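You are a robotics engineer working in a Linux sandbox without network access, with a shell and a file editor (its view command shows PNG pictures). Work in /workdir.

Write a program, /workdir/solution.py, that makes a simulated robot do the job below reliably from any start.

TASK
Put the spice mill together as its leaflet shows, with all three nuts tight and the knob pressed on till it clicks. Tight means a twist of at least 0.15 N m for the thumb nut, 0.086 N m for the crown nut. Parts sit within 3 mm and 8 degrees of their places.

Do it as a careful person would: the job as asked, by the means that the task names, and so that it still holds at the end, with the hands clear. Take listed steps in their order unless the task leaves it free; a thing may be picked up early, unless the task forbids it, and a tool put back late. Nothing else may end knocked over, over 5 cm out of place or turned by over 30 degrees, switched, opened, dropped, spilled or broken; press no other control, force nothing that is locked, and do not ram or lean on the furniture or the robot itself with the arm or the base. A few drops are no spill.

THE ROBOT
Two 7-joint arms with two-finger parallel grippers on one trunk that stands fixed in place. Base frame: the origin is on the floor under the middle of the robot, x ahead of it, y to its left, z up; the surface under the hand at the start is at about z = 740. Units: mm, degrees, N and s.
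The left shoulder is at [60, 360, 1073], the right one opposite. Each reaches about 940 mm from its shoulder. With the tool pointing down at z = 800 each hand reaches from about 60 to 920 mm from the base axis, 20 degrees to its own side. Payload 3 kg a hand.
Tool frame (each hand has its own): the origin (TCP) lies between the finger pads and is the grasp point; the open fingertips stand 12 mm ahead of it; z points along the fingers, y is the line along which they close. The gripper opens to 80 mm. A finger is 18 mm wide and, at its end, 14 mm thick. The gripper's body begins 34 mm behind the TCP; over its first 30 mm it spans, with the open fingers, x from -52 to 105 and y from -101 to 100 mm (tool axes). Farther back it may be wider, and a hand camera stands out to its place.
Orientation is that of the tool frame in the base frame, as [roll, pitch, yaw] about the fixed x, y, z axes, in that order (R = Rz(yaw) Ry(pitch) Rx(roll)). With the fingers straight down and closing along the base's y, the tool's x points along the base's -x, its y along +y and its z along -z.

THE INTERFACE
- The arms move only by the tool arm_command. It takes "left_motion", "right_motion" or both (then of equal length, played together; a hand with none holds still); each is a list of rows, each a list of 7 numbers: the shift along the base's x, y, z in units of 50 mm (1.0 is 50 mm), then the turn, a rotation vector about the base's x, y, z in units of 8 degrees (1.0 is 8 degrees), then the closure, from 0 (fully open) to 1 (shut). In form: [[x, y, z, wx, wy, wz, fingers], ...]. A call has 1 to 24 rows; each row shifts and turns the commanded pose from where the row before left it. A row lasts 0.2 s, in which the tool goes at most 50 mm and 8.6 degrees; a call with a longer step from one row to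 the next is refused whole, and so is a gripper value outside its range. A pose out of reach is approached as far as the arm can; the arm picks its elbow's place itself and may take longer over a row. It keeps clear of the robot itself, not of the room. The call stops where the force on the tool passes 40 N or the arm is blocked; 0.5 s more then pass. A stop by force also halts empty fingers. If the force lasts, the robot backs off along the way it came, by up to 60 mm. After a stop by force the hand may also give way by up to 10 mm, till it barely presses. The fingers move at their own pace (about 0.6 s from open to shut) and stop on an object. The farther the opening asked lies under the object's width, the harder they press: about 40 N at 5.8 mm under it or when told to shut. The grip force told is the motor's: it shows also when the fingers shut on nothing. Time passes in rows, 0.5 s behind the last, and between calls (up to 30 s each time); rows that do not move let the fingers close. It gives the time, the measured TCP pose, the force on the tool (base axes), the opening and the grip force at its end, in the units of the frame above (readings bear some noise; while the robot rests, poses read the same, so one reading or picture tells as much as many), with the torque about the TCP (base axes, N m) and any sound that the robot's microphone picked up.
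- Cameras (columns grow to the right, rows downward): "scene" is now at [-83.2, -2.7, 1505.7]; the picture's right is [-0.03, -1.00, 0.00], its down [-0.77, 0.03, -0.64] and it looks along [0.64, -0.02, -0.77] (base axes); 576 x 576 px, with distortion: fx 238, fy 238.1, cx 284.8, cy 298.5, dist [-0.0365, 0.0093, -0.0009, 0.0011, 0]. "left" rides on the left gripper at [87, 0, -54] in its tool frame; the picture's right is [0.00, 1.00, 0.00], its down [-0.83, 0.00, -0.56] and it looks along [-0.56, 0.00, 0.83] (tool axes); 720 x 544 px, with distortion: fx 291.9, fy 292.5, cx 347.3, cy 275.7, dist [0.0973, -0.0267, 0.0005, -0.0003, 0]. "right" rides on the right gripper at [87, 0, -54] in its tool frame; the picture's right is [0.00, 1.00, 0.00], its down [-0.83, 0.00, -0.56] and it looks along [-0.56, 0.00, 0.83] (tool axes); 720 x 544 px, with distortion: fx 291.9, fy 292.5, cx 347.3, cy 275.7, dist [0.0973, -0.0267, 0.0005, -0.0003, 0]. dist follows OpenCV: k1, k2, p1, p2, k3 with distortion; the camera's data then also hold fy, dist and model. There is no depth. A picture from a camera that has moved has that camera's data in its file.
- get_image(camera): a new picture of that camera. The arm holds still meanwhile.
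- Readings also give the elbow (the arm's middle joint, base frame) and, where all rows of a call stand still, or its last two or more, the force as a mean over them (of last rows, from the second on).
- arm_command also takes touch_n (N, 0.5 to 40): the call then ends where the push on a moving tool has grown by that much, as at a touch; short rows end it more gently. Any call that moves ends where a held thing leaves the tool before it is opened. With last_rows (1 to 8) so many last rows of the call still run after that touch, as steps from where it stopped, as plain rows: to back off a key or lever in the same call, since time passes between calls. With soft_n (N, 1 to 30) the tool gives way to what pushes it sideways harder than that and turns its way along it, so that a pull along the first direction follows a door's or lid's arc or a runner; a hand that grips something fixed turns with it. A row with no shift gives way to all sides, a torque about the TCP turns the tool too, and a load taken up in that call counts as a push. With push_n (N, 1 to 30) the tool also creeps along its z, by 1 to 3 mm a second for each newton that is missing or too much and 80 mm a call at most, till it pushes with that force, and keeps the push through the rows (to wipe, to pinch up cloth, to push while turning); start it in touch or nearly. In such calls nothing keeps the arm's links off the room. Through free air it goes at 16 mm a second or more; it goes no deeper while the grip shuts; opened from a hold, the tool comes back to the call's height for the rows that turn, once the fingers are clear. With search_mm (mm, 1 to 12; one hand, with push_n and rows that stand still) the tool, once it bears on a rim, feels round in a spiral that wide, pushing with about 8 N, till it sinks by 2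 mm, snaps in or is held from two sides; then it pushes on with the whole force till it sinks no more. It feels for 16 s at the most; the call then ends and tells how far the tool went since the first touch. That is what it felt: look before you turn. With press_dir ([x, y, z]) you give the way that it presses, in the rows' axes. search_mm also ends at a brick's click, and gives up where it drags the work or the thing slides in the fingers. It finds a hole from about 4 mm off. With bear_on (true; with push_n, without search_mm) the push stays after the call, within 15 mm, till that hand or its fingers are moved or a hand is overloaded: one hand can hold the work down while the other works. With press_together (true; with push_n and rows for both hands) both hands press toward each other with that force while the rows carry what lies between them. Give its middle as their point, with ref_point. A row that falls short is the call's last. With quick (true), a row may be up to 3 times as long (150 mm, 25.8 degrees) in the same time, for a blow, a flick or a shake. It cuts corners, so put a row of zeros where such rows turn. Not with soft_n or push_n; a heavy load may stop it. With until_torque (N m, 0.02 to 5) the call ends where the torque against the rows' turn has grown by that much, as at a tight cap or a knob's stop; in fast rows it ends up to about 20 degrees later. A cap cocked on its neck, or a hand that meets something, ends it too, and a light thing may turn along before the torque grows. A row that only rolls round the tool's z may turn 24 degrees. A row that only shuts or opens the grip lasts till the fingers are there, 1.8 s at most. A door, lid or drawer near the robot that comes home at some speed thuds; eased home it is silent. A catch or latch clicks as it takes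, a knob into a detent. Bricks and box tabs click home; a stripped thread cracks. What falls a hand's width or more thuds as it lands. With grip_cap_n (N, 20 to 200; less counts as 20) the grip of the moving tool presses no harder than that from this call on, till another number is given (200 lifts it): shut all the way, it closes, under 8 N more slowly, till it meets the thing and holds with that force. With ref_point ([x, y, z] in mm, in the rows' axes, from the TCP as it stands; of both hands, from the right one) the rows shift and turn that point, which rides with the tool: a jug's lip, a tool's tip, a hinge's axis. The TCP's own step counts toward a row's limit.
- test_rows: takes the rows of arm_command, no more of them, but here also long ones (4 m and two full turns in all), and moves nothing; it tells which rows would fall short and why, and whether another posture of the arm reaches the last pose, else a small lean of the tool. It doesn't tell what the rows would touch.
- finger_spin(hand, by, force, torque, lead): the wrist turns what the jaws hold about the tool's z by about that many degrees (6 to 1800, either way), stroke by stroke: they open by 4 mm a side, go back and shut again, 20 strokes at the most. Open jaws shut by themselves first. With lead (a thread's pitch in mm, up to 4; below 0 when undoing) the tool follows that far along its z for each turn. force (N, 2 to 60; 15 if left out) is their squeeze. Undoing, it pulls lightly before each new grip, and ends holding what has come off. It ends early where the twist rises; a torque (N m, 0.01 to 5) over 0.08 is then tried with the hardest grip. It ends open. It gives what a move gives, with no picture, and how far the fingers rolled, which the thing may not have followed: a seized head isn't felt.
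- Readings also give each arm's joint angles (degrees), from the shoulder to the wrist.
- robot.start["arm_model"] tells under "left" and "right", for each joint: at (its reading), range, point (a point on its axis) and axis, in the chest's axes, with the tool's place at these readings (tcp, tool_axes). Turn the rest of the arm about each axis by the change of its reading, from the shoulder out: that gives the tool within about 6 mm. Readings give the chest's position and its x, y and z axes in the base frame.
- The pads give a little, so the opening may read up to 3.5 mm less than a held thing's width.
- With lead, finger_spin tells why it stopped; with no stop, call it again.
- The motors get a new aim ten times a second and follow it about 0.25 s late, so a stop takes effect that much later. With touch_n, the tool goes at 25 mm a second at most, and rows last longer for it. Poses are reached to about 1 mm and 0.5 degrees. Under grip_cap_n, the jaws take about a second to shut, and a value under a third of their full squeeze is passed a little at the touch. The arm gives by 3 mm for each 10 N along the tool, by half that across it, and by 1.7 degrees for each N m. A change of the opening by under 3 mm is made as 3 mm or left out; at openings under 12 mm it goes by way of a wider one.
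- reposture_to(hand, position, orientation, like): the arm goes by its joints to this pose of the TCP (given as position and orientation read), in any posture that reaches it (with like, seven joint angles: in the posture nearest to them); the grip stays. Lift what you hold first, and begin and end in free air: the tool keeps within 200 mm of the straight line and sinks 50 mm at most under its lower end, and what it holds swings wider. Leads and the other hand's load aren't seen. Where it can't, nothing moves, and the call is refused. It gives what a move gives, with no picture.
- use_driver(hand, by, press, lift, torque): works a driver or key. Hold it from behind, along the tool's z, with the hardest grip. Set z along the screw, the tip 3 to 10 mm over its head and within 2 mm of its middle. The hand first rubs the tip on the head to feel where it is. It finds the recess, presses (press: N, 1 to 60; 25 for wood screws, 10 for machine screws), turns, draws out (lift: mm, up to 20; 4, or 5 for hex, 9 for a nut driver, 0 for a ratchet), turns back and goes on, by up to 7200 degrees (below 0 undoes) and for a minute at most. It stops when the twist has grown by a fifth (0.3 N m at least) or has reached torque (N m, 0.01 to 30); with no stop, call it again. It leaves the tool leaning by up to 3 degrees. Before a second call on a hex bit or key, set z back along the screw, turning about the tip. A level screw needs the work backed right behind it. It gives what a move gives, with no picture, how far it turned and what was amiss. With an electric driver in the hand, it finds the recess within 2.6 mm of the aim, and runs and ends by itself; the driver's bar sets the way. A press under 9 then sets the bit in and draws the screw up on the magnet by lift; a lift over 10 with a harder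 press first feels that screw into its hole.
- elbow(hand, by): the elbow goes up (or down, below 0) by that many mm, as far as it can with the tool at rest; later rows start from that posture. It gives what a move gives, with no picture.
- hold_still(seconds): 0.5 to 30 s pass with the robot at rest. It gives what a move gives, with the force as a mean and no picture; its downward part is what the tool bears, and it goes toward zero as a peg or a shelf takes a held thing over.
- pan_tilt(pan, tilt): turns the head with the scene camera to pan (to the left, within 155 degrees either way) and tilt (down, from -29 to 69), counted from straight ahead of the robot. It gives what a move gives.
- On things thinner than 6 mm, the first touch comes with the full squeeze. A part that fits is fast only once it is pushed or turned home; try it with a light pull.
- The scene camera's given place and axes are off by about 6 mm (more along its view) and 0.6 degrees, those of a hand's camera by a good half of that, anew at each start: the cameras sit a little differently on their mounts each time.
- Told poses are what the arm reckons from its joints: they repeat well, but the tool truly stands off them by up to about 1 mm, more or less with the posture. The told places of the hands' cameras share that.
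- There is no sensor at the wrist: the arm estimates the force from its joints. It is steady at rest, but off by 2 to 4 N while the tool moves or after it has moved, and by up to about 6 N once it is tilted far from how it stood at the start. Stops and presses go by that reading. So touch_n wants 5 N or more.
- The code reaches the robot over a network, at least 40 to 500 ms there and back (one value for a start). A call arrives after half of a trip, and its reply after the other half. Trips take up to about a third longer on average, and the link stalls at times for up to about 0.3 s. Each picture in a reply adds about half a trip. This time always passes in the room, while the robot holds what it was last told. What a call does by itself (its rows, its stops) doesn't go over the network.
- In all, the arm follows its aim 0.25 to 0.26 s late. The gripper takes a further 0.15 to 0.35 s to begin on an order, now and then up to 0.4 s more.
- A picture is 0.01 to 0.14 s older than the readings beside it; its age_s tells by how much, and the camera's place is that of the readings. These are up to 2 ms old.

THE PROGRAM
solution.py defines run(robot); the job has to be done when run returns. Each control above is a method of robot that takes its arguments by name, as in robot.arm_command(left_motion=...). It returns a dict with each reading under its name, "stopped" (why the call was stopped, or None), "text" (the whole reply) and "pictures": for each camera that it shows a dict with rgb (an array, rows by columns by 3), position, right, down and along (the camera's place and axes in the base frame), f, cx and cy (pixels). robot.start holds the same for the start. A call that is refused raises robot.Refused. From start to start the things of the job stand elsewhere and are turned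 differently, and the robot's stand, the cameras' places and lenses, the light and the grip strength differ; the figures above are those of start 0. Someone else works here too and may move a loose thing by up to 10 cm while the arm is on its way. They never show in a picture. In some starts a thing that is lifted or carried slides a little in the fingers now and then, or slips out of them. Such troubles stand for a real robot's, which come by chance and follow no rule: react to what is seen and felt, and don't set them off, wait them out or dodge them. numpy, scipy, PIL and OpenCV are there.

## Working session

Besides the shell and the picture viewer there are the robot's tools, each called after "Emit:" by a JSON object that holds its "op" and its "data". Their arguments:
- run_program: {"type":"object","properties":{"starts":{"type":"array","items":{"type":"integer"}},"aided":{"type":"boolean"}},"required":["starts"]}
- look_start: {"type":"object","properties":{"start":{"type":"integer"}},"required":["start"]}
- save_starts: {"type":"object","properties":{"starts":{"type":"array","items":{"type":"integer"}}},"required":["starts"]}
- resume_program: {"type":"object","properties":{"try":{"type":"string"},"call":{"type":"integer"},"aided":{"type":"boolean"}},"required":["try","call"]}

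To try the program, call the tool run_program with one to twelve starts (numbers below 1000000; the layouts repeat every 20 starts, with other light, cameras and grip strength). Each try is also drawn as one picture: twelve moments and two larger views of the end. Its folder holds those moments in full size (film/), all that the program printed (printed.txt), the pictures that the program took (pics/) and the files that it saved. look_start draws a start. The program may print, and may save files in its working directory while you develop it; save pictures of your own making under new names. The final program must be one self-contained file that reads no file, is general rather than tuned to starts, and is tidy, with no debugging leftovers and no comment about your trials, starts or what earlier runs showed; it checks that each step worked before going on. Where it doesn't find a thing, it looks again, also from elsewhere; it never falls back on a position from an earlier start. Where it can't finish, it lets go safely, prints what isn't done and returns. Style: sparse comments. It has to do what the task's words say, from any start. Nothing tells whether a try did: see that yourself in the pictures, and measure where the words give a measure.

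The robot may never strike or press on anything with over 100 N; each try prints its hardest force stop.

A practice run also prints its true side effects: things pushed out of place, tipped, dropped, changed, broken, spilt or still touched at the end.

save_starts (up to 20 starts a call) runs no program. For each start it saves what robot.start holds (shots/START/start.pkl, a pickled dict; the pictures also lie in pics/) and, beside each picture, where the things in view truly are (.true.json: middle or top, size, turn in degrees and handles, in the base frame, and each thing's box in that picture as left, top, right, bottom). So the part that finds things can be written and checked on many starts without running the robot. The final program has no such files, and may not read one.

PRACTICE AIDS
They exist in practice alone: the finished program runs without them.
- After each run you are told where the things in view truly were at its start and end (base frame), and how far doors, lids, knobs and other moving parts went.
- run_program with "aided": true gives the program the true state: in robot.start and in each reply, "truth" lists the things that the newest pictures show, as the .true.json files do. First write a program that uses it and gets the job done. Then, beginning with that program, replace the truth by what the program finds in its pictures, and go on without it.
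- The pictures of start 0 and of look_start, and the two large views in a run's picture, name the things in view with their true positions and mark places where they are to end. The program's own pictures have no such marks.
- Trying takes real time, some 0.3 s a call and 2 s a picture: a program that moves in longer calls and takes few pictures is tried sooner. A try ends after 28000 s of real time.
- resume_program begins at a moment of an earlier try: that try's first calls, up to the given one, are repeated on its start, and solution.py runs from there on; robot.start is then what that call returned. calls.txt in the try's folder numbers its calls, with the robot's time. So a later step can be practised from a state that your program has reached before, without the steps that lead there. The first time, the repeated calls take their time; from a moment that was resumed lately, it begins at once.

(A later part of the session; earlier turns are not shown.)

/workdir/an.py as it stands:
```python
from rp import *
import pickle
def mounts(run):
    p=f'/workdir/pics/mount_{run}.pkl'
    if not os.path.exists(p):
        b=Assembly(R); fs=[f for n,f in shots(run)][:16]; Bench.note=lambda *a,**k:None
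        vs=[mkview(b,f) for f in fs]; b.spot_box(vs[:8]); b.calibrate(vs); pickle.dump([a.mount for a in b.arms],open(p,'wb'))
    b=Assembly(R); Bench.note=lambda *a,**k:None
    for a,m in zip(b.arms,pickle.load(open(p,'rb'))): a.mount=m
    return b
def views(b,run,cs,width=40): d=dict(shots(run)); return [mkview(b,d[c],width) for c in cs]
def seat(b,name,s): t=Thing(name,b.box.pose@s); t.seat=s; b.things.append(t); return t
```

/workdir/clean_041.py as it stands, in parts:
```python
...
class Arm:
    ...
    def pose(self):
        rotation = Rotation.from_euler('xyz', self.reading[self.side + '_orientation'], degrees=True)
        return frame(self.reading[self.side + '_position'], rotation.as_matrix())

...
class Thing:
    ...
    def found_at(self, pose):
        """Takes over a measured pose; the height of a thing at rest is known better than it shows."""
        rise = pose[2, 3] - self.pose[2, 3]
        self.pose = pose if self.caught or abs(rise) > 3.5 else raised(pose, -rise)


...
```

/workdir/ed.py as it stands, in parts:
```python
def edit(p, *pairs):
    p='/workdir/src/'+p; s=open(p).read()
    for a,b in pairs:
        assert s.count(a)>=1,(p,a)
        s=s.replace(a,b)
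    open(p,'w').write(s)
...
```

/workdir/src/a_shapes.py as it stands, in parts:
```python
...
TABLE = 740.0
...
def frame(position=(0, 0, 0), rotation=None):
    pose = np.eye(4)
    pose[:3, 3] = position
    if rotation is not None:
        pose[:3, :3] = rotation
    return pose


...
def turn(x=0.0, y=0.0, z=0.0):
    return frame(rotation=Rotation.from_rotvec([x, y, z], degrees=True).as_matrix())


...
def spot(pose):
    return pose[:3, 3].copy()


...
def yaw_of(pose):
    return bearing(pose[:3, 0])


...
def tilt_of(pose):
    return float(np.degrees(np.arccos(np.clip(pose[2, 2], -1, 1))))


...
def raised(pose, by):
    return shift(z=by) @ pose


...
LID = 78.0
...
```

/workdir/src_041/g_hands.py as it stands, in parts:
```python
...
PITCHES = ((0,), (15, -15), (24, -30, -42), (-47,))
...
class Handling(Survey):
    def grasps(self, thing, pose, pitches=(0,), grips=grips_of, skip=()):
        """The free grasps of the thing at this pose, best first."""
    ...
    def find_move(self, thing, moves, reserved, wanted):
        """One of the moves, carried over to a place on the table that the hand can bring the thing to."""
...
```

```bash
cd /workdir && ls && wc -l src/*.py && cat build.sh
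```

```text
__pycache__
a44.py
a47.py
a54.py
a55.py
a70.py
a73.py
an.py
build.sh
clean_038.py
clean_040.py
clean_041.py
cmp.py
cr.py
dp.py
dr.py
dr2.py
dr3.py
ed.py
ends.py
f1.py
f2.py
f3.py
fc.py
fitlib.py
fl.py
fl2.py
fs.py
fs2.py
fs3.py
geo.py
go3.sh
k.py
k47.py
layouts.py
lg.sh
lib.py
lint.py
meas.py
mont.py
p_box.pkl
p_r.pkl
pics
rl.py
rp.py
runs
shots
sk.py
slides.py
slot.py
solution.py
src
src_028
src_029
src_037
src_038
src_040
src_041
start0
sv.py
sv10.py
sv11.py
sv2.py
sv3.py
sv4.py
sv5.py
sv6.py
sv7.py
sv8.py
sv9.py
t1.py
t2.py
t3.py
t4.py
t5.py
t6.py
t7.py
tab.py
tl.py
tr.py
   325 src/a_shapes.py
   210 src/b_vision.py
   170 src/c_arm.py
   170 src/d_bench.py
    36 src/dev.py
   164 src/e_chart.py
    11 src/ex1.py
    16 src/ex10.py
    41 src/ex11.py
    40 src/ex12.py
    28 src/ex13.py
    16 src/ex14.py
    19 src/ex15.py
    27 src/ex16.py
    48 src/ex17.py
     4 src/ex18.py
    26 src/ex2.py
    24 src/ex3.py
    18 src/ex4.py
    17 src/ex5.py
    38 src/ex6.py
    20 src/ex7.py
    17 src/ex8.py
    11 src/ex9.py
    38 src/ex_base.py
    54 src/exlib.py
   302 src/f_survey.py
   359 src/g_hands.py
   148 src/h_box.py
   427 src/j_steps.py
     1 src/o1.py
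  2825 total
#!/bin/bash
cd /workdir
if [ -z "$1" ]; then
  cat src/[a-z]_*.py | grep -vE '^\s+self\.(note|trace|note_step|note_trouble)\(' > solution.py
else
  cat src/[a-z]_*.py src/dev.py "$@" > solution.py
  echo "open('/workdir/NOTES.md').close()" >> solution.py
fi
python3 -m py_compile solution.py
```

```bash
cd /workdir && cat src/g_hands.py
```

```text
# ---------------------------------------------------------------- picking and putting down

ALL_ROUND = tuple(range(0, 360, 15))
ALONG, ACROSS = (0, 180), (90, 270)
PITCHES = ((0,), (15, -15), (24, -30, -42), (-47,))
SLANTS = (30, 24, -47)
PECKS = [frame(radius * heading(first + angle)) for radius, first in ((1.3, 0), (2.5, 30)) for angle in (0, 180, 60, 240, 120, 300)]

# parts that have to be turned right for the last of their way down: from what height, and the step in which turns are tried
KEYED = {'hopper': (100, 1.2), 'crank': (143.5, 5)}

# a standing part's grips: x, y and the fingertips' height in its frame, its width there, the hand's yaws;
# the first is the one that it is fitted with
GRIPS = {
    'drawer': [((0, 15, 15), 58, ACROSS), ((0, 50, 22), 58, ACROSS), ((0, 85, 22), 58, ACROSS),
               ((0, -2, 29), 12, ALONG), ((0, 98, 20), 4, ALONG)],
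    'spindle': [((0, 0, 63), 9, ALL_ROUND)],
    'cone': [((0, 0, 2), 29.5, ALL_ROUND)],
    'ring': [((0, 0, 8.5), 44.6, [way + off for way in ALONG for off in range(-40, 41, 10)]),
             ((32.5, 0, 2), 7, ALONG), ((-32.5, 0, 2), 7, ALONG)],
    'spacer': [((0, 0, 8), 15.5, ALL_ROUND)],
    'hopper': [((0, 0, 32.5), 21, ALONG), ((0, 0, 37), 21, ALL_ROUND)],
    'thumb nut': [((0, 0, 6.5), 24, ALL_ROUND)],
    'washer': [((0, 0, 1.2), 22, ALL_ROUND)],
    'collar': [((0, 0, 1.5), 37.6, ALL_ROUND)],
    'crank': [((18, 0, 1.5), 18, ALONG), ((36, 0, 1.5), 18, ALONG), ((55, 0, 1.5), 18, ALONG), ((CRANK_THROW, 0, 9), 6, ACROSS)],
    'crown nut': [((0, 0, 3), 22.8, ALL_ROUND)],
    'knob': [((0, 0, 17), 26, ALL_ROUND)],
}


# a fallen part's grips: the point between the pads, its width there and its axis along which the fingers close, if it matters
PINCHES = {
    'knob': [((0, 0, 27), 26, None), ((0, 0, 17), 34, 2)],
    'spindle': [((0, 0, 70), 9, None)],
    'spacer': [((0, 0, 14), 15.5, None), ((0, 0, 10), 20, 2)],
    'cone': [((0, 0, 13), 29.5, None), ((0, 0, 10), 20, 2)],
    'thumb nut': [((0, 0, 13.5), 24, None), ((0, 0, 7), 14, 2)],
    'crown nut': [((0, 0, 13.5), 22.8, None), ((0, 0, 9.5), 19, 2)],
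    'ring': [((0, 0, 16.5), 44.6, None), ((0, 0, 8), 16, 2)],
    'drawer': [((0, -4, 20), 64, 0), ((0, 50, 17.5), 35, 2), ((0, 85, 17.5), 35, 2), ((0, 50, 17.5), 58, 0)],
    'crank': [((62, 0, 4), 18, 1), ((30, 0, 4), 18, 1), ((36, 0, 4), 8, 2), ((12, 0, 4), 8, 2), ((CRANK_THROW, 0, 19), 6, 0)],
}


def grasp_at(anchor, yaw, pitch):
    """The tool pose whose pads are centred over the anchor and reach down to it."""
    sine, cosine = np.sin(np.radians(pitch)), np.cos(np.radians(pitch))
    return anchor @ tool_at(-3.5 * sine * heading(yaw) + (12 * cosine + 8.5 * abs(sine)) * UP, yaw, pitch)


def grips_of(thing, pose):
    """The thing's grips at this pose: anchor, width and yaws."""
    if not fallen(pose):
        return [(pose @ shift(*point), span, yaws) for point, span, yaws in GRIPS[thing.name]]
    grips, (floor, top) = [], thing.shape.span(pose)
    for point, span, axis in PINCHES.get(thing.name, ()):
        (x, y, z), way = apply(pose, point), pose[:3, 2 if axis is None else axis]
        tips = top - (12 if thing.shape.period else 20) if axis == 2 else z - 7
        anchor = shift(x, y, max(tips, floor + 1.5)) @ turn(z=bearing(way))
        if axis is None:
            grips.append((anchor, span, ALONG if lies(pose) else ALL_ROUND))
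        elif abs(way[2]) < 0.4:
            grips.append((anchor @ turn(y=-np.degrees(np.arcsin(way[2]))), span, ACROSS))
    return grips


def first_grip(thing, pose):
    return grips_of(thing, pose)[:1]


def askew_grips(thing, pose):
    """A last resort for a lying thing: it may turn between the fingers as they shut."""
    grips, (x, y, z) = [], apply(pose, thing.shape.middle)
    for yaw in (30, 60, 120, 150) if lies(pose) else ():
        anchor = shift(x, y, max(z - 7, thing.shape.span(pose)[0] + 1.5)) @ turn(z=bearing(pose[:3, 2]) + yaw)
        across = apply(inverse(anchor) @ pose, thing.shape.skin)[:, 1]
        grips.append((anchor @ shift(y=(across.min() + across.max()) / 2), np.ptp(across), ALONG))
    return [grip for grip in grips if grip[1] < OPEN - 10]


def setting_down(grasp, rest, releases, fall=4):
    """The move, if any, to the first of the releases at which the hand clears the table with no greater fall."""
    for release in releases:
        low = apply(release @ inverse(grasp.hold), hand_shape(round(grasp.span + 14)).skin)[:, 2].min()
        if low > 1.5 - fall:
            return [Move(grasp, rest, raised(release, max(1.5 - low, 0)))]
    return []


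Grasp = collections.namedtuple('Grasp', 'arm hold span opening merit')

# a grasp, how the thing is to rest, and the pose near to that in which it is let go
Move = collections.namedtuple('Move', 'grasp rest release')


class Handling(Survey):
    def grasps(self, thing, pose, pitches=(0,), grips=grips_of, skip=()):
        """The free grasps of the thing at this pose, best first."""
        found, skip = [], [thing, *skip]
        for rank, (anchor, span, yaws) in enumerate(grips(thing, pose)):
            for arm, yaw, pitch in itertools.product(self.arms, yaws, pitches):
                tool = grasp_at(anchor, yaw, pitch)
                if not arm.reaches(tool, 8 if pitch > -45 else 1):
                    continue
                if fallen(pose) and gap(hand_shape(round(span + 4)), tool, thing.shape, pose) < 0.5:
                    continue
                for opening in (min(span + 20, OPEN), span + 9):
                    room = self.clearance(arm, tool, opening, skip)
                    if room > 1:
                        room = min(room, *(self.clearance(arm, raised(tool, z), opening, skip) for z in (25, 55)))
                    if room > 6 or room < -6:
                        break
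                if room > (1 if pose[2, 3] > TABLE + 50 else 2.5):
                    merit = min(room, 14) - rank - abs(pitch) / 6 - arm.strain(tool)
                    found.append(Grasp(arm, inverse(tool) @ pose, span, opening, merit))
        return sorted(found, key=lambda grasp: -grasp.merit)

    def see_load(self, arm, view):
        """The held thing's pose in the tool frame, as it shows."""
        view.hiders = []
        pivot = spot(inverse(arm.hold) @ shift(z=3.5))
        pose, _ = refine([view], arm.load.shape, view.tool @ arm.hold, (3, 0.3, 3, 0.3, 4, 0.3),
                         view.tool[:3, :3], pivot, (12, 8, 5, 3, 2, 1.5, 1.5))
        self.note('held', arm.load, [view], pose, _, view.tool @ arm.hold)
        return inverse(view.tool) @ pose

    def has_slid(self, arm, view):
        """Whether the held thing shows elsewhere in the fingers than when it was taken; its hold then follows."""
        arm.check_grip()
        hold = self.see_load(arm, view)
        now, *earlier = (view.pixels(apply(view.tool @ h, arm.load.shape.edges[:, :3])) for h in (hold, arm.hold, arm.sight))
        moved = min(np.linalg.norm(now - pixels, axis=1).mean() for pixels in earlier) * view.scale(spot(view.tool))
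        if moved > 1.7:
            self.trace(arm, 'SLID %.1f' % moved)
            arm.hold = arm.sight = hold
        return moved > 1.7

    def pick(self, thing, grasp):
        """Returns the arm that holds the thing, or None if a closer look has called for another grasp."""
        arm = grasp.arm
        arm.opening = grasp.opening
        tool = thing.pose @ inverse(grasp.hold)
        top = max(self.CRUISE - self.lowest(arm, tool), 70)
        views = self.looks(arm, tool, (45, 70, 100, top), (top, top + 30))
        pose, support = self.measure(views, thing)
        self.note('found', thing, views, pose, support)
        if support < 0.4 or refine(views[-1:], thing.shape, pose, (0.5, 0.5, 0.5, 0.01, 0.01, 1), reaches=(1.5,))[1] < 0.3:
            self.forget(thing)
            raise Failed('the %s is not where it was' % thing.name)
        hung = thing.caught and tilt_of(pose) < 14 and pose[2, 3] > TABLE + 40
        thing.found_at(frame(spot(pose)) @ turn(z=yaw_of(pose)) if hung else pose)
        planned, tool = tool, thing.pose @ inverse(grasp.hold)
        if abs(wrap(facing(tool) - facing(planned))) > 15 or self.clearance(arm, tool, grasp.opening, [thing]) < 0:
            return None
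        above = arm.aim[2, 3] - tool[2, 3]
        arm.move(raised(tool, above), raised(tool, min(thing.top + 4 - self.lowest(arm, tool), above)), step=20)
        if not arm.ease(tool, 10):
            self.forget(thing)
            raise Failed('the hand met something at the %s' % thing.name)
        arm.settle(tool)
        if abs(arm.grip(0) - grasp.span + 1) > 3:
            self.forget(thing)
            raise Failed('the %s is not in the fingers' % thing.name)
        arm.load, arm.grasp, arm.origin, arm.hold = thing, grasp, thing.pose, inverse(arm.pose) @ thing.pose
        arm.hold[1, 3] = grasp.hold[1, 3]
        arm.sight = self.see_load(arm, arm.view())
        if not arm.slide([0, 0, 30], step=10):
            raise Failed('the %s could not be lifted (%s)' % (thing.name, arm.stopped or 'out of reach'))
        return arm

    def let_go(self, arm):
        thing = arm.load
        thing.pose = arm.pose @ arm.hold
        arm.grip(arm.width + 12)
        arm.load = None
        if abs(arm.aim[2, 1]) > 0.4:
            arm.move(arm.aim @ shift(z=-25), step=8)
        arm.slide([0, 0, max(thing.top + 12 - self.lowest(arm, arm.aim), 20)], step=15)

    def left_to_go(self, arm, place):
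        return float((arm.pose @ arm.hold)[2, 3] - place[2, 3])

    def poise(self, arm, pose):
        """Takes the held thing across and then down to a pose."""
        tool = pose @ inverse(arm.hold)
        arm.move(raised(tool, arm.aim[2, 3] - tool[2, 3]), step=30)
        arm.move(tool, step=15)
        arm.check_grip()
        arm.settle(tool)

    def sink(self, arm, place, entry, beyond=1.0, slack=3.3):
        """Lowers the held thing to a place, from entry mm above it by touch, feeling for the hole wherever it is caught."""
        self.poise(arm, raised(place, entry + 3))
        for _ in range(12):
            before = self.left_to_go(arm, place)
            arm.slide([0, 0, -before - beyond], touch_n=6)
            left = self.left_to_go(arm, place)
            self.trace(arm, 'sink %.1f' % left)
            arm.check_grip()
            if apart(arm.pose @ arm.hold, place) > 6:
                break
            if left < slack:
                return
            if before - left < 1.5:
                if self.has_slid(arm, arm.view()):
                    arm.slide([0, 0, 4])
                    self.poise(arm, raised(place, self.left_to_go(arm, place)))
                elif not self.feel_in(arm):
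                    break
        raise Failed('the %s does not go down' % arm.load.name)

    def feel_in(self, arm):
        """Whether the held thing gets past what it bears on: by a spiral, else lifted and set down a little elsewhere,
        since a loose shaft follows a spiral."""
        centre, axis = arm.pose, frame(spot(arm.pose @ arm.hold))
        height, twist = KEYED.get(arm.load.name, (0, 0))
        keyed = axis[2, 3] < TABLE + height
        trials = [axis @ turn(z=k * twist) @ inverse(axis) for k in (1, -1, 2, -2, 3, -3)] if keyed else PECKS
        for trial in [None] + trials:
            if trial is not None:
                over = raised(trial @ centre, 2.5)
                clear = raised(arm.aim, over[2, 3] - arm.aim[2, 3])
                arm.move(clear, clear, over, over)
                arm.settle(over, 0.4, 2)
                arm.move(raised(arm.aim, -5.5), step=2)
                self.trace(arm, 'peck %.1f' % (arm.pose[2, 3] - centre[2, 3]))
            if arm.pose[2, 3] > centre[2, 3] - 1.6 and (trial is None or keyed and arm.load.name == 'crank'):
                arm.play([arm.aim] * 3, push_n=6, search_mm=3, press_dir=[0, 0, -1])
                self.trace(arm, 'search %.1f' % (arm.pose[2, 3] - centre[2, 3]))
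            arm.check_grip()
            if arm.pose[2, 3] < centre[2, 3] - 1.6:
                return True
        return False

    def put_down(self, arm, rest, release):
        thing = arm.load
        self.travel(arm, raised(release @ inverse(arm.hold), 45))
        self.has_slid(arm, arm.view())
        if thing.name == 'spindle' and not fallen(rest):
            self.sink(arm, release, 16, 0.0)
        else:
            arm.move(raised(release @ inverse(arm.hold), 14), step=15)
            arm.ease(raised(release @ inverse(arm.hold), -0.5), 7)
        arm.check_grip()
        short = self.left_to_go(arm, release)
        if short > 4 and rest is not arm.origin:
            raise Failed('the %s met something on its way down' % thing.name)
        self.let_go(arm)
        thing.pose, thing.caught = rest, False
        if short > 4 or leans(thing.name, rest) or norm(rotation_between(rest, release)) > 20:
            self.forget(thing)
            raise Failed('the %s did not come down level' % thing.name)

    def free_spots(self, thing, reserved):
        """Places on the table with room for the thing, the handiest first."""
        spots = np.array([(x, y, TABLE) for x in range(380, 781, 20) for y in range(-400, 281, 20)], float)
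        size = max(np.linalg.norm((thing.shape.skin - thing.shape.middle)[:, :2], axis=1).max(), thing.shape.height / 2)
        spare = np.full(len(spots), 45.0)
        for other in self.obstacles([thing]) + reserved:
            distance = np.min([other.shape.distance(apply(inverse(other.pose), spots + z * UP)) for z in (3, 20)], axis=0)
            spare = np.minimum(spare, distance - size - (30 if other.shape.height > 60 else 0))
        cost = np.linalg.norm(spots - spot(thing.pose), axis=1) / 20 + np.linalg.norm(spots[:, :2] - (470, 0), axis=1) / 10 - spare
        chosen = []
        for index in np.argsort(cost):
            if spare[index] > 14 and all(norm(spots[index] - other) > 55 for other in chosen):
                chosen.append(spots[index])
                yield spots[index, :2]

    def find_move(self, thing, moves, reserved, wanted):
        """One of the moves, carried over to a place on the table that the hand can bring the thing to."""
        for x, y in self.free_spots(thing, reserved) if moves else ():
            options = [(m.grasp, place, place @ m.rest, place @ m.release @ inverse(m.grasp.hold), m.release)
                       for place in (standing(x, y, yaw) for yaw in range(0, 360, 30)) for m in moves]
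            options = [option for option in options if option[0].arm.reaches(option[3], 25)]
            refused = []
            for grasp, place, rest, tool, release in sorted(options, key=lambda o: o[0].arm.strain(o[3]) - o[0].merit)[:40]:
                if any(np.allclose(rest, other) for other in refused) or len(refused) > (6 if thing.shape.period or lies(rest) else 0):
                    continue
                if self.clearance(grasp.arm, tool, grasp.span + 14, [thing]) > 3:
                    if wanted(rest):
                        return Move(grasp, rest, place @ release)
                    refused.append(rest)
        return None

    def tippings(self, thing, pose):
        """The moves that bring a fallen thing nearer to upright: it is turned about the fingers' closing line
        or, held by its faces, rolled till it falls the rest of the way."""
        moves = []
        for grasp in self.grasps(thing, pose, (0, *SLANTS)) if fallen(pose) else ():
            by_faces, along = abs(grasp.hold[1, 2]) > 0.7, (pose @ inverse(grasp.hold))[:3, 2]
            if by_faces != (along[2] < -0.92) or by_faces and not thing.shape.period or len(moves) >= 12:
                continue
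            axis = np.cross(pose[:3, 2], UP) if by_faces else np.cross(UP, along)
            angle = min(tilt_of(pose) - tilt_of(rest) for rest in rests(thing.name) if tilt_of(rest) < tilt_of(pose) - 45)
            turned = [rested(thing.shape, turn(*axis / norm(axis) * (angle - short)) @ pose)
                      for short in ((0, 45, 55) if by_faces else (0, 6, 12, 17))]
            if not leans(thing.name, turned[0]) and tilt_of(turned[0]) < tilt_of(pose) - 45:
                steady = thing.name == 'crank' and fallen(turned[0])
                moves += setting_down(grasp, levelled(thing.name, turned[0]), turned[:1 if steady else None], 20 if by_faces else 5)
        return moves

    def plan_aside(self, thing, wanted=None, reserved=(), grips=grips_of):
        """A move to a free place; a fallen thing is stood up on the way, as far as that can be done from there."""
        def leads_on(pose):
            if fallen(pose) and thing.name != 'spindle':
                return self.tippings(thing, pose)
            return wanted(pose) if wanted else self.grasps(thing, pose, grips=first_grip)

        if thing.name == 'spindle' and not fallen(thing.pose):
            return None
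        rest, reserved = levelled(thing.name, thing.pose), list(reserved)
        move = thing.name != 'spindle' and self.find_move(thing, self.tippings(thing, thing.pose), reserved, leads_on)
        for pitches in PITCHES:
            move = move or self.find_move(thing, [m for grasp in self.grasps(thing, thing.pose, pitches, grips)[:12]
                                                  for m in setting_down(grasp, rest, [rest], 8)], reserved, leads_on)
        return move

    def carry(self, thing, move):
        self.trace(move.grasp.arm, 'carry %s to %s pitch %.0f tilt %.0f' % (thing.name, spot(move.rest)[:2], lean_of(thing.pose @ inverse(move.grasp.hold)), tilt_of(move.release)))
        if self.pick(thing, move.grasp):
            self.put_down(move.grasp.arm, move.rest, move.release)

    def clear_around(self, thing, reserved):
        """Takes the nearest loose part away from the thing."""
        zone = Thing('zone', standing(*thing.middle[:2]), Shape([Round(0, 50, 115)]))
        for other in sorted(self.movable, key=lambda other: norm(other.middle - thing.middle)):
            if other is not thing and gap(other.shape, other.pose, zone.shape, zone.pose) < 0:
                move = self.plan_aside(other, reserved=[zone, *reserved])
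                if move:
                    self.carry(other, move)
                    return True
        return False

    def fetch(self, thing, usable, reserved=()):
        """Picks the thing in a usable grasp, by way of another place if need be."""
        def best(pose):
            if thing.name == 'spindle':
                choices = (SLANTS[:2],) if fallen(pose) else PITCHES
            else:
                choices = () if fallen(pose) else PITCHES[:1]
            return next((g for pitches in choices for g in self.grasps(thing, pose, pitches, first_grip) if usable(g)), None)

        for _ in range(8):
            grasp = not thing.caught and best(thing.pose)
            if not grasp:
                move = self.plan_aside(thing, best, reserved)
                if move:
                    self.carry(thing, move)
                elif not self.clear_around(thing, reserved):
                    move = self.plan_aside(thing, best, reserved, askew_grips)
                    if not move:
                        break
                    self.carry(thing, move)
            elif self.pick(thing, grasp):
                return grasp.arm
        raise Failed('there is no way to take the %s' % thing.name)
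```

```bash
cd /workdir && ls -ld --time-style=full-iso runs/04[01]* | awk '{print $7,$9}' && for d in runs/04[01]*; do echo $d $(ls -l --time-style=full-iso $d/pics | sed -n 2p | awk '{print $7}') $(ls -l --time-style=full-iso $d/printed.txt | awk '{print $7}'); done; nproc; grep -n "caught" src/[a-z]_*.py; grep -n "def levelled" -A14 src/*.py; grep -n "def fallen" -A4 src/[a-z]_*.py;  grep -n "def leans" -A6 src/[a-z]_*.py; cat a73.py
```

```text
19:05:09.958306739 runs/040_start54
19:37:48.758597365 runs/040_start55
19:14:20.591186618 runs/040_start56
18:57:40.366287776 runs/040_start57
18:56:19.210284353 runs/040_start58
18:58:04.126288778 runs/040_start59
18:56:49.334285624 runs/040_start60
18:50:29.078269585 runs/040_start61
18:57:31.218287390 runs/040_start62
18:54:02.722278596 runs/040_start63
20:40:50.830756886 runs/041_start64
20:48:14.266775590 runs/041_start65
20:47:53.866774729 runs/041_start66
20:34:03.410739702 runs/041_start67
20:46:26.398771040 runs/041_start68
20:40:59.486757251 runs/041_start69
20:54:39.906791855 runs/041_start70
20:41:05.714757514 runs/041_start71
20:39:27.810753385 runs/041_start72
20:15:57.822693914 runs/041_start73
runs/040_start54 00:00:00.000000000 19:04:21.547545276
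runs/040_start55 00:00:00.000000000 19:36:51.706011070
runs/040_start56 00:00:00.000000000 19:13:19.329523454
runs/040_start57 00:00:00.000000000 18:57:00.551650782
runs/040_start58 00:00:00.000000000 18:55:43.613305971
runs/040_start59 00:00:00.000000000 18:57:26.892370022
runs/040_start60 00:00:00.000000000 18:56:14.170284140
runs/040_start61 00:00:00.000000000 18:49:55.359294031
runs/040_start62 00:00:00.000000000 18:56:55.391577271
runs/040_start63 00:00:00.000000000 18:53:29.812639780
runs/041_start64 00:00:00.000000000 20:40:13.932527512
runs/041_start65 00:00:00.000000000 20:47:28.047065105
runs/041_start66 00:00:00.000000000 20:47:06.316926622
runs/041_start67 00:00:00.000000000 20:33:30.233394354
runs/041_start68 00:00:00.000000000 20:45:45.663584614
runs/041_start69 00:00:00.000000000 20:40:22.022954859
runs/041_start70 00:00:00.000000000 20:53:45.940772375
runs/041_start71 00:00:00.000000000 20:40:28.000412804
runs/041_start72 00:00:00.000000000 20:38:48.562150800
runs/041_start73 00:00:00.000000000 20:15:03.602343850
2
src/d_bench.py:9:        self.caught = False
src/d_bench.py:22:        self.pose = pose if self.caught or abs(rise) > 3.5 else raised(pose, -rise)
src/f_survey.py:75:    elif thing.name == 'crank' and not thing.caught and abs(pose[2, 0]) < 0.1:
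src/f_survey.py:180:        spread = (*((2, 2, 3, 6, 6) if thing.caught else UPRIGHT[:5]), 20 if arc else 0.01)
src/f_survey.py:190:            if not thing.caught and self.examine(thing, views) > 0.6:
src/f_survey.py:204:                if later and (not thing or not thing.caught and (support < 0.75 or fallen(thing.pose))):
src/f_survey.py:250:            thing.caught = leans(name, pose) and self.room(thing.shape, pose, self.fixtures) < 8
src/f_survey.py:251:            if not thing.caught:
src/f_survey.py:265:    def best_match(self, name, matches, views, caught=False):
src/f_survey.py:271:                thing.caught = caught
src/f_survey.py:278:        hosts = self.mill * thing.caught + self.named('block') * (thing.name == 'spindle')
src/f_survey.py:298:        if thing.caught:
src/g_hands.py:153:        hung = thing.caught and tilt_of(pose) < 14 and pose[2, 3] > TABLE + 40
src/g_hands.py:195:        """Lowers the held thing to a place, from entry mm above it by touch, feeling for the hole wherever it is caught."""
src/g_hands.py:252:        thing.pose, thing.caught = rest, False
src/g_hands.py:347:            grasp = not thing.caught and best(thing.pose)
src/f_survey.py:31:def levelled(name, pose):
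src/f_survey.py-32-    """The part turned, as little as may be, from this pose into a rest on the level zero."""
src/f_survey.py-33-    up, ups = pose[2, :3], [rest[2, :3] for rest in rests(name)]
src/f_survey.py-34-    if SHAPES[name].period < 360:
src/f_survey.py-35-        ups = [apply(turn(z=bearing(up) - bearing(other)), other) for other in ups]
src/f_survey.py-36-    nearest = max(ups, key=lambda other: other @ up)
src/f_survey.py-37-    axis = np.cross(nearest, up)
src/f_survey.py-38-    return rested(SHAPES[name], pose @ turn(*axis / (norm(axis) + 1e-9) * np.degrees(np.arctan2(norm(axis), nearest @ up))))
src/f_survey.py-39-
src/f_survey.py-40-
src/f_survey.py-41-def leans(name, pose):
src/f_survey.py-42-    return norm(rotation_between(pose, levelled(name, pose))) > 6
src/f_survey.py-43-
src/f_survey.py-44-
src/f_survey.py-45-def tumble(views, thing, floor):
src/a_shapes.py:73:def fallen(pose):
src/a_shapes.py-74-    return tilt_of(pose) > 45
src/a_shapes.py-75-
src/a_shapes.py-76-
src/a_shapes.py-77-def lies(pose):
src/f_survey.py:41:def leans(name, pose):
src/f_survey.py-42-    return norm(rotation_between(pose, levelled(name, pose))) > 6
src/f_survey.py-43-
src/f_survey.py-44-
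src/f_survey.py-45-def tumble(views, thing, floor):
src/f_survey.py-46-    """The poses that fit best near the thing's place, however it lies or leans there, each with its edge score."""
src/f_survey.py-47-    shape, dice = thing.shape, np.random.default_rng(0)
from an import *
run='041_start73'; b=survey(run); S=shots(run)
for n,s in (('drawer',DRAWER_SEAT),('spindle',shift(z=48)),('cone',shift(z=66.5))): b.loose(n).seat=s
b.set_box(standing(678,-13,-89)); b.forget(b.loose('ring')); b.targets['ring']=shift(z=70)
b.loose('spacer').pose=standing(382,61); b.loose('collar').pose=standing(501,180)
Survey.look_closer=lambda s,*a: print('closer',a[0])
for first in (280,318,354):
    survey(run,first,b); r=b.named('ring')
    print(first,[(fmt(t.pose),t.caught,fmt(inverse(b.box.pose)@t.pose)) for t in r],[(round(s,2)) for n,p,s in b.log if n=='ring'])
pickle.dump([(t.name,t.pose,t.seat,t.caught) for t in b.things],open('/tmp/s73.pkl','wb'))
t=b.loose('ring'); vs=b.nearest([mkview(b,f) for c,f in S if 354<=c<=388],t)
cv2.imwrite('/tmp/m.jpg',sheet([overlay(v,t.shape,t.pose,300) for v in vs],4))
```

```bash
cd /workdir && ./build.sh && python3 lint.py; diff -r src_041 src | head -120
```

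```text
unused run
long []
diff -r src_041/a_shapes.py src/a_shapes.py
265a266,269
>     'ring lugs': Shape(
>         [Round(0, 16, 22.3), Block(-28.1, 28.1, -3.55, 3.55, 0, 8)],
>         [both_ends(chain([(22.5, 3.55), (28.1, 3.55), (28.1, -3.55), (22.5, -3.55)], z, 1.2)) for z in (0.2, 7.8)]
>         + [both_ends(line((28.1, y, 1), (28.1, y, 7), 5)) for y in (-3.55, 3.55)], period=180),
296a301
> CAMERA_NOSE = [(110, y, -34) for y in (-20, 20)]
diff -r src_041/d_bench.py src/d_bench.py
84c84
<         bulk = apply(tool, hand.skin[hand.skin[:, 2] < -30])
---
>         bulk = apply(tool, np.vstack([hand.skin[hand.skin[:, 2] < -30], CAMERA_NOSE]))
diff -r src_041/f_survey.py src/f_survey.py
70a71,81
> def turned_by_marks(views, thing, pose):
>     """The outlines of ring and crank fit in other turns too; only the lugs, or the pin and the hole, tell which is true."""
>     if thing.name == 'ring' and not fallen(pose):
>         marks, others = SHAPES['ring lugs'], [pose @ turn(z=yaw) for yaw in range(9, 172, 3)]
>     elif thing.name == 'crank' and not thing.caught and abs(pose[2, 0]) < 0.1:
>         marks, others = SHAPES['crank ends'], [pose @ shift(2 * thing.shape.middle[0]) @ turn(z=180)]
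>     else:
>         return pose
>     return max([pose] + others, key=lambda other: rate(views, marks, other, [np.eye(4)], 0.6)[0] + 0.04 * (other is pose))
> 
> 
169,179c180,183
<         spread = (2, 2, 3, 6, 6) if thing.caught else UPRIGHT[:5]
<         pose, support = refine(views, thing.shape, pose, (*spread, 20 if arc else 0.01), pivot=thing.shape.middle)
<         if thing.name == 'crank' and not thing.caught and abs(pose[2, 0]) < 0.1:
<             pose = self.right_way_round(views, pose)
<         return pose, support
< 
<     def right_way_round(self, views, pose):
<         """The crank's outline fits either way round; only its pin and its hole tell the ends apart."""
<         other = pose @ shift(2 * SHAPES['crank'].middle[0]) @ turn(z=180)
<         this, that = (rate(views, SHAPES['crank ends'], p, [np.eye(4)], 0.6)[0] for p in (pose, other))
<         return other if that > this + 0.05 else pose
---
>         spread = (*((2, 2, 3, 6, 6) if thing.caught else UPRIGHT[:5]), 20 if arc else 0.01)
>         pose, support = refine(views, thing.shape, pose, spread, pivot=thing.shape.middle)
>         other = turned_by_marks(views, thing, pose)
>         return (pose, support) if other is pose else refine(views, thing.shape, other, spread, pivot=thing.shape.middle)
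diff -r src_041/j_steps.py src/j_steps.py
112,113c112,114
<     def wind(self, arm, nut, thread, way):
<         """Runs a nut down in strokes until the twist is felt. way is where the hand faces at mid-stroke."""
---
>     def wind(self, arm, nut, thread, way, relieve=lambda: None):
>         """Runs a nut down in strokes until the twist is felt, and felt again in a fresh grip after relieve has been called.
>         way is where the hand faces at mid-stroke."""
127,128c128,129
<         yaw, cap, free = 0.0, 20, []
<         for _ in range(60):
---
>         yaw, cap, free, felt_at = 0.0, 20, [], -np.inf
>         for stroke in range(70):
139c140
<                 step = 20
---
>                 step = 4 if stroke == felt_at + 1 else 20
150a152,155
>                     if stroke > felt_at + 2:
>                         felt_at = stroke
>                         relieve()
>                         break
155c160
<             self.trace(arm, 'stroke %.1f cap %d %s %s' % (height, cap, np.round(felt, 2), np.round(widths, 1)))
---
>             self.trace(arm, 'stroke %.1f cap %d %s %s other %s' % (height, cap, np.round(felt, 2), np.ptp(widths).round(1), arm.other.force))
169c174
< CROWN = Thread(145.7, 141.3, 0.8, 0.086, 45, 29.5, 3.0)
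---
> CROWN = Thread(145.7, 141.3, 0.8, 0.086, 45, 29.5, 4.0)
309c314
<         self.wind(arm, nut, CROWN, 0)
---
>         self.wind(arm, nut, CROWN, 0, lambda: (helper.grip(32), helper.grip(20.5)))
315c320
<         if abs(self.height_off(views, nut)) > 2.5:
---
>         if abs(self.height_off(views, nut)) > 2.5 or tilt_of(self.fitted('crank').pose) > 2.8:
```

```bash
cd /workdir && ls -l --time-style=full-iso clean_040.py clean_041.py | awk '{print $7,$9}'; grep -n "^LID\|LID =\|LID," src/a_shapes.py | head -3; cat > /tmp/e1.py <<'EOF'
from ed import *
edit('g_hands.py',
("""def setting_down(""", """def as_gripped(thing, pose):
    \"\"\"A part that hangs askew on the mill comes level between the fingers; the ring then lies on the lid by its lugs.\"\"\"
    ring = thing.name == 'ring'
    if not thing.caught or pose[2, 3] < TABLE + 40 or tilt_of(pose) > (30 if ring else 14):
        return pose
    level = frame(spot(pose)) @ turn(z=yaw_of(pose))
    return raised(level, max(TABLE + LID - pose[2, 3], 0)) if ring else level


def setting_down("""),
("""        hung = thing.caught and tilt_of(pose) < 14 and pose[2, 3] > TABLE + 40
        thing.found_at(frame(spot(pose)) @ turn(z=yaw_of(pose)) if hung else pose)
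""", """        thing.found_at(as_gripped(thing, pose))
"""),
("""        for pitches in PITCHES:
            move = move or self.find_move(thing, [m for grasp in self.grasps(thing, thing.pose, pitches, grips)[:12]
""", """        for pitches, pose in itertools.product(PITCHES, [as_gripped(thing, thing.pose)]):
            move = move or self.find_move(thing, [m for grasp in self.grasps(thing, pose, pitches, grips)[:12]
"""))
EOF
cp /tmp/e1.py e1.py && python3 e1.py && rm e1.py && python3 - <<'EOF'
import re
p='/workdir/src/g_hands.py'
s=open(p).read()
s=s.replace("""        for pitches, pose in itertools.product(PITCHES, [as_gripped(thing, thing.pose)]):
            move = move or self.find_move(thing, [m for grasp in self.grasps(thing, pose, pitches, grips)[:12]
""","""        for pitches in PITCHES:
            move = move or self.find_move(thing, [m for grasp in self.grasps(thing, as_gripped(thing, thing.pose), pitches, grips)[:12]
""")
open(p,'w').write(s)
EOF
./build.sh && python3 lint.py; cat k47.py | head -30; sed -n 1,200p t7.py | cut -c1-170 | head -90
```

```text
17:54:47.985809825 clean_040.py
19:47:32.938796195 clean_041.py
222:LID = 78.0
231:        + [Round(LID, 96, 3, at=s, outline=True) for s in STUDS],
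232:        [rectangle(-76, 76, -76, 76, LID, 6), rectangle(-85, 85, -85, 85, 10, 14),
unused run
long []
from an import *
os.chdir('/tmp'); exec(open('/workdir/src/exlib.py').read()); os.chdir('/workdir')
b=survey('038_start47'); b.robot=types.SimpleNamespace(n=773)
for t in b.things:
    s={'drawer':DRAWER_SEAT,'spindle':shift(z=48),'cone':shift(z=66.5),'ring':shift(z=70),'spacer':shift(z=86.5),'hopper':shift(z=78)@turn(z=-45),'washer':shift(z=120),'collar':shift(z=125),'crank':shift(z=133)}.get(t.name)
    t.seat=s
for t,s in zip(b.named('thumb nut'),STUDS): t.seat=shift(*s,81.3)
b.set_box(standing(667,-12.4,-77.3))
b.arms[0].parked=True; b.arms[0].aim=b.arms[0].rest; b.arms[1].aim=None; b.arms[1].opening=29
save(b,'/workdir/runs/038_start47/step13')
# offline kinematic run of the whole job: t7.py NOISE_SEED FALLEN(0/1) layouts...
from lib import *
import sys, layouts, types, random, traceback
os.chdir('/tmp'); exec(open('/workdir/src/exlib.py').read()); os.chdir('/workdir')
START=pickle.load(open('shots/1/start.pkl','rb'))
class Refused(Exception): pass
class Fake:
    Refused=Refused
    def __init__(s):
        s.start=dict(START); s.r=dict(START); s.r['text']=''; s.r['stopped']=None; s.n=0; s.rows=0; s.truth=[]
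        s.p={k:frame(START[k+'_position'],Rotation.from_euler('xyz',START[k+'_orientation'],degrees=True).as_matrix()) for k in ('left','right')}
    def arm_command(s,**a):
        s.n+=1; s.r=dict(s.r); s.r['text']='heard click' if a.get('push_n') else ''
        for k in s.p:
            for row in a.get(k+'_motion',[]):
                s.rows+=1; roll=abs(np.dot(row[3:6],s.p[k][:3,2]))>0.999*norm(row[3:6])
                if norm(row[:3])>1 or norm(row[3:6])*8>(24 if roll else 8.6): raise Refused('step %s'%np.round(row,2))
                s.p[k]=frame(spot(s.p[k])+50*np.array(row[:3]))@turn(*8*np.array(row[3:6]))@frame(rotation=s.p[k][:3,:3])
                arm=s.b.arms[k=='right']
                if not arm.reaches(s.p[k],-12): s.b.odd.append((k[0],*(spot(s.p[k])).round().astype(int).tolist(),round(facing(s.p[k])),round(lean_of(s.p[k]))))
            s.r[k+'_position']=spot(s.p[k]); s.r[k+'_orientation']=Rotation.from_matrix(s.p[k][:3,:3]).as_euler('xyz',degrees=True)
        return s.r
Arm.width=property(lambda a: min(max(a.opening,getattr(a,'stop',0)),getattr(a,'cap',80)))
Arm.square_elbow=lambda a:None
Arm.view=lambda a:types.SimpleNamespace(arm=a,tool=a.pose,hiders=[])
Arm.torque=property(lambda a:np.array([0,0,0.5*(getattr(a,'strokes',0)>12)]))
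_regrip=Arm.regrip
def regrip(a,*k): a.strokes=getattr(a,'strokes',0)+1; a.stop=23; _regrip(a,*k)
Arm.regrip=regrip
def refine(views,shape,pose,*a,**k): return pose,1.0
Bench.note=Bench.trace=Bench.note_step=lambda *a,**k:None
class T(Assembly):
    def measure(s,views,thing,reach=6): return thing.pose@shift(*s.rnd.normal(0,.7,2)),1
    def see_load(s,arm,view): return arm.hold
    def has_slid(s,arm,view): return False
    def face_box(s,v): pass
    def find_tip(s,v): return np.eye(4)
    def find_square(s,v): return s.rnd.uniform(-45,45)
    def find_crank(s,v,clamped=False): s.k+=1; return s.rnd.choice([0.3,4,-4,15]) if s.k%3 else 0.2
    def drawer_out(s,v,d):
        s.k+=1; out=0 if s.k%2==0 else 46; d.seat=shift(y=-out)@DRAWER_SEAT; d.pose=s.box.pose@d.seat; return out
    def pick(s,t,g): g.arm.stop=g.span-1; s.said.append(f'{t.name[:4]}{g.arm.side[0].upper()}{lean_of(t.pose@inverse(g.hold)):.0f}'.replace('L0','L').replace('R0','R')); 
    def put_down(s,a,*k): s.said[-1]='('+s.said[-1]+')'; super().put_down(a,*k)
    def let_go(s,a): super().let_go(a); a.stop=0
    def wind(s,a,*k): a.strokes=0; super().wind(a,*k); a.stop=0
    def move_box(s,path):
        for a in s.arms: a.cap=18.7; a.stop=0
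        s.said.append('BOX'); 
        try: super().move_box(path)
        finally:
            for a in s.arms: a.cap=80
    def survey(s):
        s.overview(); s.box_views()
        for t in s.all:
            if t not in s.things:
                t.pose=shift(*t.middle[:2],TABLE)@levelled(t.name,t.pose); s.things.append(t)
    def knock(s,t):
        spots=[(x,y) for x in range(380,800,10) for y in range(-380,300,10)]
        for _ in range(200):
            x,y=spots[s.rnd.integers(len(spots))]; r=FALLEN.get(t.name,[np.eye(4)]); p=standing(x,y,s.rnd.uniform(0,360))@rested(t.shape,r[s.rnd.integers(len(r))])
            if s.room(t.shape,p,[t])>2: t.pose=p; s.said.append(f'<{t.name[:4]}{tilt_of(p):.0f}@{x},{y}>'); return
    def bring(s,t,*a,**k):
        if FALL and t not in s.done and s.rnd.random()<.25: s.knock(t)
        s.done.append(t); return super().bring(t,*a,**k)
    def note_trouble(s): s.said.append('!%s[%s]'%(sys.exc_info()[1],'<'.join(f.name for f in traceback.extract_tb(sys.exc_info()[2])[::-1][:4])))
seed,FALL=int(sys.argv[1]),int(sys.argv[2]); say=print; import lib; lib.refine=refine; lib.print=lambda *a:b.said.append(a[0][:22]) if not a[0].startswith('Trouble') else
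for L in map(int,sys.argv[3:]):
    r=Fake(); b=r.b=T(r); b.rnd=np.random.default_rng(seed*100+L); b.said=[]; b.odd=[]; b.k=0; b.done=[]; t0=time.time()
    if os.path.exists(f'pics/bench{L+20}.pkl'):
        things,te=pickle.load(open(f'pics/bench{L+20}.pkl','rb')); b.fixtures=[terrain(te['heights'],te['low'])]
    else:
        things=sorted(truths(layouts.layout(L)),key=lambda t:t[0]!='box')
        b.fixtures=[terrain(pickle.load(open(f'pics/ter{L}.pkl','rb')),np.array([260,-600,0.]))] if os.path.exists(f'pics/ter{L}.pkl') else []
    b.things=[Thing(n,p@shift(*b.rnd.normal(0,1,2))) for n,p in things]; b.all=list(b.things)
    if seed:
        t=b.movable[b.rnd.integers(len(b.movable))]
        for _ in range(30):
            p=frame(b.rnd.uniform(30,100)*heading(b.rnd.uniform(0,360)))@t.pose
            if b.room(t.shape,p,[t])>8 and p[0,3]>340: t.pose=p; break
    b.work()
    said=[k for k,_ in itertools.groupby(b.said)]
    say(L,'T' if b.fixtures else '-',' '.join(dict.fromkeys(x for x in said if x[0] in '<(!BTN'))[:420],f'{r.n}c {time.time()-t0:.0f}s',len(b.odd),b.odd[:2],flush=True)
```

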